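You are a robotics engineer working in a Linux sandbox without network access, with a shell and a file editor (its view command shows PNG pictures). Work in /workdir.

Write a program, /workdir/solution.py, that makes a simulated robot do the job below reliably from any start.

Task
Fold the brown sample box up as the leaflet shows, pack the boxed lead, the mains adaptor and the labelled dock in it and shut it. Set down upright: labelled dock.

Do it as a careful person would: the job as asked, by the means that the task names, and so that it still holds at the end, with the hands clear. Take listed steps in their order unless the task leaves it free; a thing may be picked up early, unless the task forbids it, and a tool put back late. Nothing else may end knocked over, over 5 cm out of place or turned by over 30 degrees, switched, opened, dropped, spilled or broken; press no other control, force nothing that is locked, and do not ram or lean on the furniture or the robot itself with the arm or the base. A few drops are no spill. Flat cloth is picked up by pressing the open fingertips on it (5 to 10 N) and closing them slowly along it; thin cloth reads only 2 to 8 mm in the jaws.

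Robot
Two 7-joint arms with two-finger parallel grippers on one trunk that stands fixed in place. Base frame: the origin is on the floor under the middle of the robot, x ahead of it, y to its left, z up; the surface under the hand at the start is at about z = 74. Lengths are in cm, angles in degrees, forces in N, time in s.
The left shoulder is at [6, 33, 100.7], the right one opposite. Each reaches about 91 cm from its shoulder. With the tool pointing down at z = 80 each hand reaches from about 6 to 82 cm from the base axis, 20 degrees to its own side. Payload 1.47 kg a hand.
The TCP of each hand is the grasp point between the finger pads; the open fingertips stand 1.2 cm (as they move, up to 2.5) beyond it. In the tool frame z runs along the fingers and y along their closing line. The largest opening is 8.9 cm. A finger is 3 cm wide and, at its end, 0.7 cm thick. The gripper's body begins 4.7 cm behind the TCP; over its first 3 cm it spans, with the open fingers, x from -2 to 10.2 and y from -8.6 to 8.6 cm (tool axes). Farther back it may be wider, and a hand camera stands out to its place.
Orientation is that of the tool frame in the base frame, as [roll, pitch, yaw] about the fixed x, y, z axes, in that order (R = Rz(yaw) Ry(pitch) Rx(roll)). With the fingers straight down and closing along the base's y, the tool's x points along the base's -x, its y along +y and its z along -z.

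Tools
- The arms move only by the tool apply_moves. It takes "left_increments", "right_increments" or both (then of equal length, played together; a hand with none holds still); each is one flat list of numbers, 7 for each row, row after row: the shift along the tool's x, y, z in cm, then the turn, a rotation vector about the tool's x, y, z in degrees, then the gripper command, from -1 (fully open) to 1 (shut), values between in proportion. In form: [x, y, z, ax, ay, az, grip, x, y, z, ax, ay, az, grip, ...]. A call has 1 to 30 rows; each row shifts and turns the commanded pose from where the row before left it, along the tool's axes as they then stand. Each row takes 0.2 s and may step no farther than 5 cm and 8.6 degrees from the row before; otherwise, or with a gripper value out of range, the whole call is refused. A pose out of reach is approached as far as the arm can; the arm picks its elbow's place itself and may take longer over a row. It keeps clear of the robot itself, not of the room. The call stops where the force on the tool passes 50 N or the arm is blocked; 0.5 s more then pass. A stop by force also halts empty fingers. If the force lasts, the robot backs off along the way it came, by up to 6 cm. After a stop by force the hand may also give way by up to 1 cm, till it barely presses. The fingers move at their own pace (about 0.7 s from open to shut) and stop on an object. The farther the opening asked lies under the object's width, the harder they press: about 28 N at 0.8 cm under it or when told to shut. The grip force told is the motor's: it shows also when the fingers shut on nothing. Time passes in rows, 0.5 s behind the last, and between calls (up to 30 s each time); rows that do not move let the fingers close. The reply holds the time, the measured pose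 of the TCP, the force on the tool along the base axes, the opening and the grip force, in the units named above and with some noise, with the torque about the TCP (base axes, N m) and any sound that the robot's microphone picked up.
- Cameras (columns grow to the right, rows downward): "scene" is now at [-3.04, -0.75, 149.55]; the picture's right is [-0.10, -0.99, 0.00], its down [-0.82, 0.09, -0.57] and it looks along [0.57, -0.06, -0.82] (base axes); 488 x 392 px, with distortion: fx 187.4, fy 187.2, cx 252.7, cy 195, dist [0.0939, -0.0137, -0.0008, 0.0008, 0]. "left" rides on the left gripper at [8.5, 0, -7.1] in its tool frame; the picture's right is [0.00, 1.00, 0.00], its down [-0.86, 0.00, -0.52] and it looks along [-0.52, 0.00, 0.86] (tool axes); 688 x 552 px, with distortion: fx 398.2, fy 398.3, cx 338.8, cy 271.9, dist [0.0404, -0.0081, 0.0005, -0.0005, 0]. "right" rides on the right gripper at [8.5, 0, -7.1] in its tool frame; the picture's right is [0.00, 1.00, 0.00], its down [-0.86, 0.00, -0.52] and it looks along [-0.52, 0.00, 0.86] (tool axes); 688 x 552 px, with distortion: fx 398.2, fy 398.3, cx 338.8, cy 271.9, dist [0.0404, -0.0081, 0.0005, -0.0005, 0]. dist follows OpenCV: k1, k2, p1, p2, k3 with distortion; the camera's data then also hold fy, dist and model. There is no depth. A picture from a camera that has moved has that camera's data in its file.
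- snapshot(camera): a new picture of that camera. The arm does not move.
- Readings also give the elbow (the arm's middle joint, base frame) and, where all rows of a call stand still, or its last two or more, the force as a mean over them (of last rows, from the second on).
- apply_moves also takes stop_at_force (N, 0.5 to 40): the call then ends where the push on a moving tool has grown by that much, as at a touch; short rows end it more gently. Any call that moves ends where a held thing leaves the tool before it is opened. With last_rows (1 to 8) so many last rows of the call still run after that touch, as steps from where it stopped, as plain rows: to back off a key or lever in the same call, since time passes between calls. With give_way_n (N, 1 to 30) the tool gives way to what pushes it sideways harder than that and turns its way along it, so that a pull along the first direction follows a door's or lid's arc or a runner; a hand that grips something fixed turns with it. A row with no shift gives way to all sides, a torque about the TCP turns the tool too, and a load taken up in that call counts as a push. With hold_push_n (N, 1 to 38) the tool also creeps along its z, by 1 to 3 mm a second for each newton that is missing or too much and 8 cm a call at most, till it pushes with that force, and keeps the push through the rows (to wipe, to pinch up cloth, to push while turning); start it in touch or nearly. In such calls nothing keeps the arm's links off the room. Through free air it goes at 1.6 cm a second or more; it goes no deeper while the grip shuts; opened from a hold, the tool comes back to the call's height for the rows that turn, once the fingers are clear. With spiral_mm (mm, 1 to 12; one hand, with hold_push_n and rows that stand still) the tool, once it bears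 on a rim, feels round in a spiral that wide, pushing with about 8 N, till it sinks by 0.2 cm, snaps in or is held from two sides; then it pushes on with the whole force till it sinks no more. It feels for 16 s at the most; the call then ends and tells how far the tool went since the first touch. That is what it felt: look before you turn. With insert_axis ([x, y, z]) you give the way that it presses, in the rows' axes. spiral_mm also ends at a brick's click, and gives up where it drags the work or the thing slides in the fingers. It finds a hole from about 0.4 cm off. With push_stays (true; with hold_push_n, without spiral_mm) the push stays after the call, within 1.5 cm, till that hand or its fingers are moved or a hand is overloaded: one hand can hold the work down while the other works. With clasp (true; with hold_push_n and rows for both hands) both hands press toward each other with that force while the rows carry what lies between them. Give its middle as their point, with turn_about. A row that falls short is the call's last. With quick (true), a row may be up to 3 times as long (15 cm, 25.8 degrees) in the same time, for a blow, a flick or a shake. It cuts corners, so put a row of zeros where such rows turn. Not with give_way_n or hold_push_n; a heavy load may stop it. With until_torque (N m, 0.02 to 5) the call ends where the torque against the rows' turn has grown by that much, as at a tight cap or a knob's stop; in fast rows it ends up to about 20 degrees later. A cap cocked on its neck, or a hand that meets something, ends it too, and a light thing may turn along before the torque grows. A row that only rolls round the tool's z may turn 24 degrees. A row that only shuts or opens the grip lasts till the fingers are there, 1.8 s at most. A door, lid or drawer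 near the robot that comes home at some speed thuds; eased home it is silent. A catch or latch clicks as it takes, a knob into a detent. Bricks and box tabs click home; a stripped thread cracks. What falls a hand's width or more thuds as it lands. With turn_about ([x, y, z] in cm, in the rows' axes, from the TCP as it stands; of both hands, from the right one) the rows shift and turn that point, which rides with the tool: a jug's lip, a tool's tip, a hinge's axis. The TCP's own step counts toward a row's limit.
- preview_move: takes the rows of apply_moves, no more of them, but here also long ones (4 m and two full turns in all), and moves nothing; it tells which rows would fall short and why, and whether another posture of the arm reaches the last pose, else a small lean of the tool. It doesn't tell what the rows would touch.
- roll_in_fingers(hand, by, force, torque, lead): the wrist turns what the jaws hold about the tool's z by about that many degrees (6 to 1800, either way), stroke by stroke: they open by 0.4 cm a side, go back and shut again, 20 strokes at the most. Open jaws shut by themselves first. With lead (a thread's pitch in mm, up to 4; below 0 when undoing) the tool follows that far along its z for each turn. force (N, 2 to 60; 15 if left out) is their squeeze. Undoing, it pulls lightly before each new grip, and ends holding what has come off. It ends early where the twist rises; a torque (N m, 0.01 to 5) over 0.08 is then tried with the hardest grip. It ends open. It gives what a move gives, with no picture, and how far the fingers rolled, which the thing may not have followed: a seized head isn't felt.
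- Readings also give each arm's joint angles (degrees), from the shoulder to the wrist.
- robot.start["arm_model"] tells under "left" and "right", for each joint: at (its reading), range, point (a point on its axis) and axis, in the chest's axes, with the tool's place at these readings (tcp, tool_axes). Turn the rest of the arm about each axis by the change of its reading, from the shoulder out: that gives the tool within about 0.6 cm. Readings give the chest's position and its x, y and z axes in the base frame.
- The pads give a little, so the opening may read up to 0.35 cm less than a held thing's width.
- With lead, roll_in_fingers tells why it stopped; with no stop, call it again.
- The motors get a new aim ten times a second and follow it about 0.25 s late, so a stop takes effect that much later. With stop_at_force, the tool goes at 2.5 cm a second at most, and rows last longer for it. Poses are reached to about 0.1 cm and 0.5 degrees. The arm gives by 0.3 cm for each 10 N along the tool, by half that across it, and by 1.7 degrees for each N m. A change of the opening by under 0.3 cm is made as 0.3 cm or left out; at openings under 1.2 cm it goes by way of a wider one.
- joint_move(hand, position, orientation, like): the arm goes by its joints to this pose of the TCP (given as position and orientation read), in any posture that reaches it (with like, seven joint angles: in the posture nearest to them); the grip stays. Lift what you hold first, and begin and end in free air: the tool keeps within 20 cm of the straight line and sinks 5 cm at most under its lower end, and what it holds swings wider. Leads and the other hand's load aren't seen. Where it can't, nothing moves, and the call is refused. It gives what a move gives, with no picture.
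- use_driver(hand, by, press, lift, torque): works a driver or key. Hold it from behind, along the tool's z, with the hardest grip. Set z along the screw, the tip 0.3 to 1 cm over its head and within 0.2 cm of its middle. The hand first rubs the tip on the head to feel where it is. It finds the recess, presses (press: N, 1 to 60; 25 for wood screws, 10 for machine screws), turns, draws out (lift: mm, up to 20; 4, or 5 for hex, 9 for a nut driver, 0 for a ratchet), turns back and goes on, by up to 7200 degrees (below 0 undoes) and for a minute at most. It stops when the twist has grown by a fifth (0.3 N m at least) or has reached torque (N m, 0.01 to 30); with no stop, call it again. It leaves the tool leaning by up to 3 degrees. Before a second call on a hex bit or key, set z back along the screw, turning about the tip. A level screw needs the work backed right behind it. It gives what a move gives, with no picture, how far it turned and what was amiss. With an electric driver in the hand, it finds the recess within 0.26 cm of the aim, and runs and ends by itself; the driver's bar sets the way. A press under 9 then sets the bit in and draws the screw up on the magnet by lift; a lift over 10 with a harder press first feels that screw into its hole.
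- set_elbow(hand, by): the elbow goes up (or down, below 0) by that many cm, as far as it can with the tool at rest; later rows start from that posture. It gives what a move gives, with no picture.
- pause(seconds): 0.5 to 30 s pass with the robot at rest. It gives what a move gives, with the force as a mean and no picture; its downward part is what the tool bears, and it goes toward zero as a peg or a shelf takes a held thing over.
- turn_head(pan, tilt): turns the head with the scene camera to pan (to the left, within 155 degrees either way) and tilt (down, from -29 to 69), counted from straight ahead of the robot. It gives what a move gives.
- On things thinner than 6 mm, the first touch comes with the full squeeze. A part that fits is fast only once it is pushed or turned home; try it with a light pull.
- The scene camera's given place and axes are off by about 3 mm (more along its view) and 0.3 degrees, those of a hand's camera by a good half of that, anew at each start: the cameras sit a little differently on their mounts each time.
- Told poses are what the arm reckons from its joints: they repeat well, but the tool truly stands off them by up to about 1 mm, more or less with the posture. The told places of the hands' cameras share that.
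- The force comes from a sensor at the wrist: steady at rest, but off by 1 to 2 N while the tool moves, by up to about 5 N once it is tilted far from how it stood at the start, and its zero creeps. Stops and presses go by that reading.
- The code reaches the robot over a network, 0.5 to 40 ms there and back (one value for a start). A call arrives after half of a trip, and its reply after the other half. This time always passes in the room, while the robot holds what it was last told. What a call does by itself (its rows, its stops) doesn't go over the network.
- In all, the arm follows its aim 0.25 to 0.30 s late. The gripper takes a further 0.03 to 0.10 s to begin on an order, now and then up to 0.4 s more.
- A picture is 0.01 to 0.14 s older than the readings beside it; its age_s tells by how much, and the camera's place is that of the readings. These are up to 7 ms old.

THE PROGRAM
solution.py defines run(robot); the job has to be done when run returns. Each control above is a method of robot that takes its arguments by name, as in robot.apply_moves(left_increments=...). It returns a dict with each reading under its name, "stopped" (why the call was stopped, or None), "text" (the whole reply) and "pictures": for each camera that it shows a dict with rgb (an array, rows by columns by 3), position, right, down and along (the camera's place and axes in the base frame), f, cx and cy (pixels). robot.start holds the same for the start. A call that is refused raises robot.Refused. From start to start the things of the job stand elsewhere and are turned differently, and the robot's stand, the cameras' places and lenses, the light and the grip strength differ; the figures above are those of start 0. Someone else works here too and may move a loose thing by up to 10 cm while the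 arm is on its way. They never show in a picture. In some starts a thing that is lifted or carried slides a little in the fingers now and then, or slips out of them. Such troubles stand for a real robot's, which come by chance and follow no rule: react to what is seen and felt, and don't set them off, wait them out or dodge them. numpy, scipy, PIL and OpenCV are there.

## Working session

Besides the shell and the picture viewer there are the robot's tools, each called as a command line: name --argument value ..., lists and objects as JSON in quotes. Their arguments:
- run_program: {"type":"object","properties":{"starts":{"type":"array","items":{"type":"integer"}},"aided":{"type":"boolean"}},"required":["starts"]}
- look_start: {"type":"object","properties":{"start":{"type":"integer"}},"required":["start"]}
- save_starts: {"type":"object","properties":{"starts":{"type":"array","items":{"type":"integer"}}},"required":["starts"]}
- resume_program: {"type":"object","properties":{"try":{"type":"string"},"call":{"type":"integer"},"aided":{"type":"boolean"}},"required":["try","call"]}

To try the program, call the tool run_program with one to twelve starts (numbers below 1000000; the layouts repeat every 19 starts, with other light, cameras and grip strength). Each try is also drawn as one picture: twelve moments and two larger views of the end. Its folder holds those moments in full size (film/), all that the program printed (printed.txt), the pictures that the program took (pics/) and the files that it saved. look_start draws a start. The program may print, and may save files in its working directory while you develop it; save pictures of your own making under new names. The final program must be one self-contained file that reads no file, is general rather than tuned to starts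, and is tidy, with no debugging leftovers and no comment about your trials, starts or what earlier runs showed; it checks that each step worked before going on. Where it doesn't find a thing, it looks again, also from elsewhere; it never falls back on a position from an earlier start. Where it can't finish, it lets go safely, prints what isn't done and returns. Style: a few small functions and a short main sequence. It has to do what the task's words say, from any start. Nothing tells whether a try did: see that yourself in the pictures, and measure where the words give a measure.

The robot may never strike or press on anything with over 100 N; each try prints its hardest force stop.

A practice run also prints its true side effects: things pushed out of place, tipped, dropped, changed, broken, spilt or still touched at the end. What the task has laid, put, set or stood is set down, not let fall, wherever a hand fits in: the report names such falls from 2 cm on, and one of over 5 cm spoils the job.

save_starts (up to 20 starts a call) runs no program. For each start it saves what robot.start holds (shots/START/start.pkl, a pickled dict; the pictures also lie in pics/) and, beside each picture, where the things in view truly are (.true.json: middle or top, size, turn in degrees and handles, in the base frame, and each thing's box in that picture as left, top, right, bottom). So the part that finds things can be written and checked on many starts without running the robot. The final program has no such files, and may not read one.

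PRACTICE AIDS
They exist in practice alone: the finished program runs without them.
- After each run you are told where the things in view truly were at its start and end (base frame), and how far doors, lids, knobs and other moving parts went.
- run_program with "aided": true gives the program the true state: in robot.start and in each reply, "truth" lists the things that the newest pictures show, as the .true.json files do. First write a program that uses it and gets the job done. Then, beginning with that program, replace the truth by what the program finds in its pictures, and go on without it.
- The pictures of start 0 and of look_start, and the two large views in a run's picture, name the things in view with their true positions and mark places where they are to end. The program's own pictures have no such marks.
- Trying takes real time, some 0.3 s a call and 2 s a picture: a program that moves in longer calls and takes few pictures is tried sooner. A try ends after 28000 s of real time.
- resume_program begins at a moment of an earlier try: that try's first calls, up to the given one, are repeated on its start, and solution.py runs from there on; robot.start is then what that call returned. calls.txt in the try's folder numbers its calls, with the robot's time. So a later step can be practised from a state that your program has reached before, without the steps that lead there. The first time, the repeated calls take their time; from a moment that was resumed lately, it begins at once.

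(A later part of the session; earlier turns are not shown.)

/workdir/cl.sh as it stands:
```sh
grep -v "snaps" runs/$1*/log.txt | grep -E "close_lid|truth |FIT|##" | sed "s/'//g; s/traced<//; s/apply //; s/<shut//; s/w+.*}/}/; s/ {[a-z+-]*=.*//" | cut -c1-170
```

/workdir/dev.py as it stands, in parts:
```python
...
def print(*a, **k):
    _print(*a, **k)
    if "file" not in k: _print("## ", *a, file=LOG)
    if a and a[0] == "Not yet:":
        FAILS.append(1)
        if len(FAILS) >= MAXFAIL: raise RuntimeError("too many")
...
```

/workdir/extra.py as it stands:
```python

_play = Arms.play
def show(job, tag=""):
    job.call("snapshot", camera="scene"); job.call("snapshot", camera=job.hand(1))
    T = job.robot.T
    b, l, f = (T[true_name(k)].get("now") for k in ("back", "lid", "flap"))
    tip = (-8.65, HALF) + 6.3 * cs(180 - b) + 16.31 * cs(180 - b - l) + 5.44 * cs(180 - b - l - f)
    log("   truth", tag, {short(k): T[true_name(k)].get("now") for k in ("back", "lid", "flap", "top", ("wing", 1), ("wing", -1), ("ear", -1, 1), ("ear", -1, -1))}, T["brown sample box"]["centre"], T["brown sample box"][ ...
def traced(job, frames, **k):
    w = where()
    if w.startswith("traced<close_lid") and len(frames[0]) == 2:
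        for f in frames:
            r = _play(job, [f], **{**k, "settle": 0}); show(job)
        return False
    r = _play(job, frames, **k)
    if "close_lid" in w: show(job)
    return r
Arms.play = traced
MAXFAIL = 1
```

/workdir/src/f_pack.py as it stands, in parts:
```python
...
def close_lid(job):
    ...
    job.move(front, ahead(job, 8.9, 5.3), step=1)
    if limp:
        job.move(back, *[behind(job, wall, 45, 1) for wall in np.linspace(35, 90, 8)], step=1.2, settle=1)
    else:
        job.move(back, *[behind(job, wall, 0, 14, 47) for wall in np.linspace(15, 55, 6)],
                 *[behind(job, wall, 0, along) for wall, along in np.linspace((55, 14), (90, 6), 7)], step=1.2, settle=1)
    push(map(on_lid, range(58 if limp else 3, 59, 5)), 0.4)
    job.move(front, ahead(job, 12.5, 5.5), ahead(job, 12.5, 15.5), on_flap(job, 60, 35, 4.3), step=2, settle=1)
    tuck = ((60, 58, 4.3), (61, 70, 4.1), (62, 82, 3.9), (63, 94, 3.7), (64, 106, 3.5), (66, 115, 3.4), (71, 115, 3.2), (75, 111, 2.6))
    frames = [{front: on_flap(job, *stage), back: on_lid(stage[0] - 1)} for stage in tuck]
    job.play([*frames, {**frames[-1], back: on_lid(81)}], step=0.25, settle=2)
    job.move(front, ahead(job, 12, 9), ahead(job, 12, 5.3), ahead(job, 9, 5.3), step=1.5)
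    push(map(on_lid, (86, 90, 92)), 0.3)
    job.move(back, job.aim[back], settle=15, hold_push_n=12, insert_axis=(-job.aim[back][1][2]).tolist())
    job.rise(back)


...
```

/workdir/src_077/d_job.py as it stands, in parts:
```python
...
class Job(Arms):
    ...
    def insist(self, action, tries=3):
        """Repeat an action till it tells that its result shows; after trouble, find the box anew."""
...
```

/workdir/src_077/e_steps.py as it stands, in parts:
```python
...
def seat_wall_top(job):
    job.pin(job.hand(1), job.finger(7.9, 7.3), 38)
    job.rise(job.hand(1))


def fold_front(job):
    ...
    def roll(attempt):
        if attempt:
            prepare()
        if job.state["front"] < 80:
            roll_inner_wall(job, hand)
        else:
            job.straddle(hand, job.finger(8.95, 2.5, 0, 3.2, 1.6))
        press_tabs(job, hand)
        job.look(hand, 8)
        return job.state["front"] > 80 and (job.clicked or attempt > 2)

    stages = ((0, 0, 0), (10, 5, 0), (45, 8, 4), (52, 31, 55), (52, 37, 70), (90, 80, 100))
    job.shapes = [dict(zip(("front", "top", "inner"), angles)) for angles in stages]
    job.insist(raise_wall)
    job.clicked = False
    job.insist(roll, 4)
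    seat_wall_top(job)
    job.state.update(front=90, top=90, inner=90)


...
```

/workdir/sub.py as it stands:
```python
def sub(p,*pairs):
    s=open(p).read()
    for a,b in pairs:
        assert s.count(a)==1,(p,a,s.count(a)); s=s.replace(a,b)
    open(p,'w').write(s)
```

```bash
cd /workdir; ./cl.sh 085
```

```text
   FIT 192cm 0.2s (44.2,20.0,91.3) err(0.2,0.0,-0.7) tilt 0/0 fr=90/90 to=90/94 in=90/86 ba=37/30 li=27/36 fl=60/52 s+=89/90 w+=92/90 e++=90 e-+=90/85 s-=91/90 w-=90/90 e
521 1144s  travel<close_lid l[43.8 35.3 80.2] F[0.6 0.2 0.4] w7.0/0   
   truth  {ba: 30.2, li: 36.3, fl: 51.6, to: 93.7, } [44.0, 20.0, 74.1] -178.0 0 tip [-18.04, 23.08]
524 1146s  close_lid l[43.9 31.2 80.3] F[0.8 0.2 0.2] w7.0/0   
   truth  {ba: 30.2, li: 36.3, fl: 51.6, to: 93.7, } [44.0, 20.0, 74.1] -178.0 0 tip [-18.04, 23.08]
527 1150s  close_lid r[44.5 10.4 83.2] F[-0.6 -1.1  2.4] w0.0/22
   truth  {ba: 87.4, li: 55.5, fl: 51.6, to: 93.7, } [44.0, 20.2, 74.1] -179.0 0 tip [9.34, 14.92]
530 1153s  push<close_lid r[44.5 13.2 84.6] F[ 0.9 -0.7  1.8] w0.0/22
   truth  {ba: 88.2, li: 61.2, fl: 51.6, to: 93.7, } [44.0, 20.2, 74.1] -179.0 0 tip [10.27, 12.8]
533 1155s  close_lid l[43.9 32.  89.3] F[0.6 0.4 0.2] w7.0/0
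   truth  {ba: 87.0, li: 63.2, fl: 51.6, to: 93.7, } [44.0, 20.2, 74.1] -179.0 0 tip [10.22, 12.53]
536 1157s  close_lid l[43.9 31.7 87.6] F[0.5 0.3 0.4] w7.0/0 r[44.5 13.3 84.5] F[ 0.4 -0.7  1.5] w0.0/23
   truth  {ba: 86.9, li: 64.9, fl: 51.6, to: 93.7, } [44.0, 20.2, 74.1] -179.0 0 tip [10.38, 11.99]
539 1159s  close_lid l[44.  31.1 86.7] F[0.5 1.1 0.7] w7.0/0 r[44.5 13.3 84.5] F[ 0.4 -0.1  1.1] w0.0/23
   truth  {ba: 85.4, li: 67.6, fl: 59.5, to: 93.7, } [44.0, 20.2, 74.1] -179.0 0 tip [9.97, 10.91]
542 1160s  close_lid l[44.  30.4 86. ] F[0.8 1.9 0.6] w7.0/0 r[44.5 13.3 84.4] F[ 0.  -1.2  2. ] w0.0/23
   truth  {ba: 85.6, li: 68.8, fl: 69.8, to: 93.7, } [44.0, 20.0, 74.1] -179.0 0 tip [9.48, 9.69]
545 1162s  close_lid l[44.  29.8 85.4] F[0.2 2.3 0.5] w7.0/0 r[44.5 13.4 84.4] F[ 0.6 -0.5  2.6] w0.0/23
   truth  {ba: 85.8, li: 70.2, fl: 79.3, to: 93.7, } [44.0, 19.9, 74.1] -179.0 0 tip [8.89, 8.59]
548 1163s  close_lid l[44.  29.2 85.1] F[1.4 3.9 0.1] w7.0/0 r[44.5 13.3 84.3] F[-0.3 -2.3  4.4] w0.0/23
   truth  {ba: 85.9, li: 70.6, fl: 88.5, to: 93.7, } [44.0, 19.8, 74.1] -179.0 0 tip [8.16, 8.01]
551 1164s  close_lid l[44.  28.8 84.6] F[1.2 4.2 0.4] w7.0/0 r[44.5 13.4 84.2] F[-0.2 -1.9  4.5] w0.0/23
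   truth  {ba: 86.0, li: 71.5, fl: 98.4, to: 93.7, } [44.0, 19.8, 74.1] -179.0 0 tip [7.3, 7.4]
554 1166s  close_lid l[44.  28.9 83.5] F[-0.1  3.7 -0.2] w7.0/0 r[44.5 13.6 83.9] F[-0.4 -2.4  5.1] w0.0/22
   truth  {ba: 86.5, li: 75.4, fl: 98.7, to: 93.7, } [44.1, 19.7, 74.1] -179.0 0 tip [7.36, 6.14]
557 1167s  close_lid l[44.  29.2 83. ] F[ 0.9  1.3 -0.2] w7.0/0 r[44.5 13.7 83.6] F[ 0.3 -2.2  5.5] w0.0/23
   truth  {ba: 86.9, li: 78.3, fl: 94.8, to: 93.7, } [44.1, 19.7, 74.1] -179.0 0 tip [7.72, 5.25]
560 1168s  close_lid l[43.9 29.3 82.9] F[ 0.5  1.5 -0.4] w7.0/0 r[44.5 14.  83.3] F[-0.5 -2.9  7. ] w0.0/23
   truth  {ba: 87.4, li: 82.9, fl: 93.9, to: 93.7, } [44.1, 19.7, 74.1] -179.0 0 tip [7.69, 3.78]
563 1170s  close_lid l[43.9 31.3 80.2] F[0.7 0.  0.1] w7.0/0
   truth  {ba: 87.4, li: 84.3, fl: 93.2, to: 93.7, } [44.1, 19.7, 74.1] -179.0 0 tip [7.69, 3.38]
566 1177s  push<close_lid r[44.3 22.3 82.3] F[0.  0.  0.9] w0.0/24
567 1178s  push<close_lid r[44.3 22.8 82.3] F[0.3 0.1 2.9] w0.0/22   
   truth  {ba: 88.1, li: 94.2, fl: 85.6, to: 93.7, } [44.1, 19.8, 74.1] -179.0 0 tip [7.64, 0.36]
570 1182s  close_lid r[44.3 23.  82.3] F[-2.2 -2.  11.2] w0.0/22
   truth  {ba: 89.6, li: 92.7, fl: 85.6, to: 93.7, } [44.1, 19.8, 74.1] -179.0 0 tip [7.8, 0.36]
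573 1184s  rise<close_lid r[44.2 22.8 91.2] F[0.2 0.2 1.2] w0.0/23
   truth  {ba: 88.1, li: 94.2, fl: 85.6, to: 93.6, } [44.1, 19.8, 74.1] -179.0 0 tip [7.64, 0.36]
   FIT 190cm 0.2s (44.1,19.9,91.6) err(0.0,0.1,0.6) tilt 0/0 fr=93/90 to=90/94 in=90/86 ba=85/88 li=90/94 fl=87/86 s+=89/90 w+=92/90 e++=90 e-+=90/89 s-=90/90 w-=90/90 e+
   FIT 159cm 0.2s (44.1,20.0,91.6) err(0.0,0.2,0.6) tilt 0/0 fr=93/90 to=90/94 in=90/86 ba=85/88 li=90/94 fl=87/85 s+=90/90 w+=92/90 e++=90 e-+=90/89 s-=90/90 w-=91/90 e+
##  DONE
##  t=1211 calls=591 (44.1,20.0,91.6) err(0.0,0.2,0.6) tilt 0/0 fr=93/90 to=90/94 in=90/86 ba=85/88 li=90/94 fl=87/85 s+=90/90 w+=92/90 e++=90 e-+=90/89 s-=90/90 w-=91/90
```

```bash
cd /workdir; sed -i 's/(64, 106, 3.5), (66, 115, 3.4), (71, 115, 3.2), (75, 111, 2.6))/(64, 108, 3.5), (66, 119, 3.4), (71, 118, 3.2), (75, 112, 2.6))/' src/f_pack.py; awk '{printf "%s:%s:%s ", $1,int($2),substr($4,1,2)}' runs/078_start134/calls.txt | cut -c1-5200; echo; grep -l "Not yet" runs/07[5-8]*/printed.txt | xargs grep -H "Not yet" | cut -c1-150
```

```text
1:3:jo 2:6:jo 3:7:tu 4:7:sn 5:8:sn 6:11:ap 7:14:ap 8:16:ap 9:19:ap 10:23:ap 11:25:ap 12:25:sn 13:30:ap 14:32:ap 15:34:ap 16:36:ap 17:37:jo 18:38:ap 19:40:jo 20:41:tu 21:41:sn 22:43:ap 23:47:ap 24:49:ap 25:52:ap 26:55:ap 27:57:ap 28:57:sn 29:61:ap 30:62:ap 31:64:ap 32:66:ap 33:67:jo 34:69:ap 35:70:jo 36:71:tu 37:71:sn 38:72:sn 39:75:ap 40:75:sn 41:79:ap 42:79:sn 43:82:ap 44:82:sn 45:84:jo 46:88:ap 47:88:sn 48:91:ap 49:91:sn 50:95:ap 51:95:sn 52:98:jo 53:103:ap 54:106:ap 55:108:ap 56:113:ap 57:113:sn 58:113:sn 59:116:ap 60:119:ap 61:120:ap 62:121:ap 63:122:ap 64:125:ap 65:127:ap 66:128:ap 67:131:jo 68:132:ap 69:135:jo 70:136:tu 71:136:sn 72:139:ap 73:143:ap 74:146:ap 75:148:ap 76:152:ap 77:152:sn 78:152:sn 79:155:ap 80:158:ap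 81:159:ap 82:161:ap 83:162:ap 84:165:ap 85:166:ap 86:168:ap 87:169:ap 88:170:ap 89:172:ap 90:175:ap 91:177:ap 92:178:ap 93:180:ap 94:187:ap 95:188:ap 96:193:pa 97:196:ap 98:197:ap 99:199:ap 100:199:sn 101:199:sn 102:203:jo 103:205:ap 104:206:ap 105:209:ap 106:211:ap 107:215:ap 108:215:sn 109:215:sn 110:218:ap 111:221:ap 112:222:ap 113:223:ap 114:225:ap 115:227:ap 116:229:ap 117:231:ap 118:232:ap 119:233:ap 120:237:ap 121:238:ap 122:240:ap 123:242:ap 124:249:ap 125:249:ap 126:255:pa 127:258:ap 128:260:ap 129:262:ap 130:262:sn 131:262:sn 132:264:ap 133:266:ap 134:270:ap 135:272:ap 136:273:ap 137:273:sn 138:273:sn 139:280:ap 140:283:ap 141:284:ap 142:289:ap 143:296:pa 144:300:ap 145:301:ap 146:304:ap 147:304:sn 148:304:sn 149:307:ap 150:308:ap 151:311:ap 152:313:ap 153:319:ap 154:319:sn 155:319:sn 156:326:ap 157:329:ap 158:330:ap 159:335:ap 160:342:pa 161:346:ap 162:347:ap 163:350:ap 164:350:sn 165:350:sn 166:353:ap 167:354:ap 168:358:ap 169:360:ap 170:365:ap 171:365:sn 172:365:sn 173:368:ap 174:371:ap 175:373:ap 176:380:ap 177:383:ap 178:390:pa 179:393:ap 180:394:ap 181:397:ap 182:397:sn 183:398:sn 184:400:ap 185:401:ap 186:404:ap 187:407:ap 188:412:ap 189:412:sn 190:412:sn 191:415:ap 192:418:ap 193:419:ap 194:426:ap 195:429:ap 196:436:pa 197:439:ap 198:440:ap 199:443:ap 200:443:sn 201:443:sn 202:445:jo 203:447:ap 204:450:ap 205:453:ap 206:455:ap 207:458:ap 208:459:sn 209:459:sn 210:463:ap 211:466:ap 212:467:ap 213:468:ap 214:470:ap 215:472:ap 216:474:ap 217:475:ap 218:476:ap 219:478:ap 220:484:ap 221:486:ap 222:487:ap 223:489:ap 224:495:ap 225:501:ap 226:506:ap 227:510:ap 228:511:ap 229:514:ap 230:514:sn 231:514:sn 232:518:ap 233:520:ap 234:526:ap 235:532:ap 236:534:ap 237:541:ap 238:543:ap 239:545:ap 240:548:ap 241:551:ap 242:552:ap 243:555:ap 244:558:ap 245:558:sn 246:558:sn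 247:561:ap 248:562:ap 249:565:jo 250:570:ap 251:573:ap 252:577:ap 253:578:ap 254:582:ap 255:582:sn 256:582:sn 257:586:ap 258:589:ap 259:591:ap 260:592:ap 261:599:ap 262:600:ap 263:605:pa 264:611:ap 265:612:ap 266:614:ap 267:616:ap 268:617:ap 269:619:jo 270:620:tu 271:620:sn 272:625:ap 273:625:sn 274:625:sn 275:630:ap 276:633:ap 277:634:ap 278:636:ap 279:639:ap 280:641:ap 281:643:ap 282:644:ap 283:646:jo 284:647:tu 285:647:sn 286:652:ap 287:656:ap 288:658:ap 289:661:ap 290:661:sn 291:661:sn 292:665:ap 293:669:ap 294:670:ap 295:671:ap 296:672:ap 297:675:ap 298:677:ap 299:678:ap 300:679:ap 301:681:ap 302:682:ap 303:686:ap 304:687:ap 305:689:ap 306:691:ap 307:696:ap 308:702:pa 309:704:ap 310:705:ap 311:709:ap 312:709:sn 313:709:sn 314:712:jo 315:714:ap 316:715:ap 317:719:ap 318:721:ap 319:724:ap 320:724:sn 321:725:sn 322:727:ap 323:731:ap 324:732:ap 325:733:ap 326:734:ap 327:737:ap 328:739:ap 329:740:ap 330:741:ap 331:742:ap 332:744:ap 333:747:ap 334:749:ap 335:750:ap 336:752:ap 337:759:ap 338:760:ap 339:765:pa 340:768:ap 341:769:ap 342:771:ap 343:771:sn 344:771:sn 345:774:jo 346:776:ap 347:780:ap 348:780:sn 349:780:sn 350:784:ap 351:787:ap 352:788:ap 353:791:ap 354:794:ap 355:795:ap 356:797:ap 357:799:ap 358:800:jo 359:801:tu 360:801:sn 361:807:ap 362:811:ap 363:813:ap 364:816:ap 365:816:sn 366:816:sn 367:819:ap 368:823:ap 369:824:ap 370:825:ap 371:826:ap 372:829:ap 373:831:ap 374:833:ap 375:834:ap 376:835:ap 377:836:ap 378:840:ap 379:842:ap 380:843:ap 381:845:ap 382:852:ap 383:853:ap 384:858:pa 385:861:ap 386:862:ap 387:863:ap 388:863:sn 389:864:sn 390:866:ap 391:867:ap 392:870:jo 393:873:jo 394:874:tu 395:874:sn 396:879:ap 397:879:sn 398:879:sn 399:883:ap 400:886:ap 401:888:ap 402:890:ap 403:892:ap 404:894:ap 405:895:ap 406:897:jo 407:898:tu 408:898:sn 409:901:ap 410:903:jo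 411:903:sn 412:905:jo 413:905:sn 414:907:ap 415:911:ap 416:912:ap 417:919:ap 418:920:ap 419:920:sn 420:927:ap 421:930:ap 422:931:ap 423:933:ap 424:933:sn 425:935:ap 426:937:jo 427:940:ap 428:942:jo 429:942:sn 430:944:jo 431:944:sn 432:945:ap 433:949:ap 434:950:ap 435:957:ap 436:959:ap 437:959:sn 438:965:ap 439:968:ap 440:970:ap 441:972:ap 442:972:sn 443:973:ap 444:975:jo 445:977:ap 446:978:jo 447:978:sn 448:980:jo 449:980:sn 450:982:ap 451:985:ap 452:987:ap 453:994:ap 454:995:ap 455:995:sn 456:1002:ap 457:1005:ap 458:1006:ap 459:1008:ap 460:1008:sn 461:1010:ap 462:1011:jo 463:1015:ap 464:1015:sn 465:1015:sn 466:1019:ap 467:1021:ap 468:1024:ap 469:1025:ap 470:1032:ap 471:1033:ap 472:1039:ap 473:1040:ap 474:1043:ap 475:1049:ap 476:1051:ap 477:1053:ap 478:1055:ap 479:1057:ap 480:1057:ap 481:1059:ap 482:1060:ap 483:1062:ap 484:1064:jo 485:1066:ap 

runs/075_start122/printed.txt:Not yet: stopped in row 4 (right hand): the held thing left the tool; the commanded pose is now the measured one
runs/076_start98/printed.txt:Not yet: TEST DROP -3 -22
runs/076_start98/printed.txt:Not yet: stopped in row 9 (right hand): the held thing left the tool; the commanded pose is now the measured one
runs/076_start98/printed.txt:Not yet: it does not stay as it should
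runs/078_start134/printed.txt:Not yet: stopped in row 3 (left hand): the force on the tool passed its limit at 50 N (the readings are from after the s
runs/078_start134/printed.txt:Not yet: the lid catches on something
runs/078_start134/printed.txt:Not yet: the lid catches on something
runs/078_start134/printed.txt:Not yet: stopped in row 27 (right hand): the force on the tool passed its limit at 52 N (the readings are from after the
runs/078_start134/printed.txt:Not yet: stopped in row 27 (right hand): the force on the tool passed its limit at 51 N (the readings are from after the
runs/078_start137/printed.txt:Not yet: stopped in row 17 (right hand): the held thing left the tool; the commanded pose is now the measured one
runs/078_start137/printed.txt:Not yet: stopped in row 14 (right hand): the held thing left the tool; the commanded pose is now the measured one
```

```bash
cd /workdir; python3 - <<'EOF'
from sub import sub
sub('src/e_steps.py',('''        return job.state["front"] > 80 and (job.clicked or attempt > 2)
''','''        if job.state["front"] < 80 or not job.clicked and attempt < 3:
            return False
        seat_wall_top(job)
        return True
'''),('''    job.insist(roll, 4)
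    seat_wall_top(job)
''','''    job.insist(roll, 4)
'''))
EOF
mv extra.py extra_tuck.py.txt; python3 mk.py 0: ; python3 -c "print([(s,s%19) for s in range(171,190)])"
```

```text
[(171, 0), (172, 1), (173, 2), (174, 3), (175, 4), (176, 5), (177, 6), (178, 7), (179, 8), (180, 9), (181, 10), (182, 11), (183, 12), (184, 13), (185, 14), (186, 15), (187, 16), (188, 17), (189, 18)]
```

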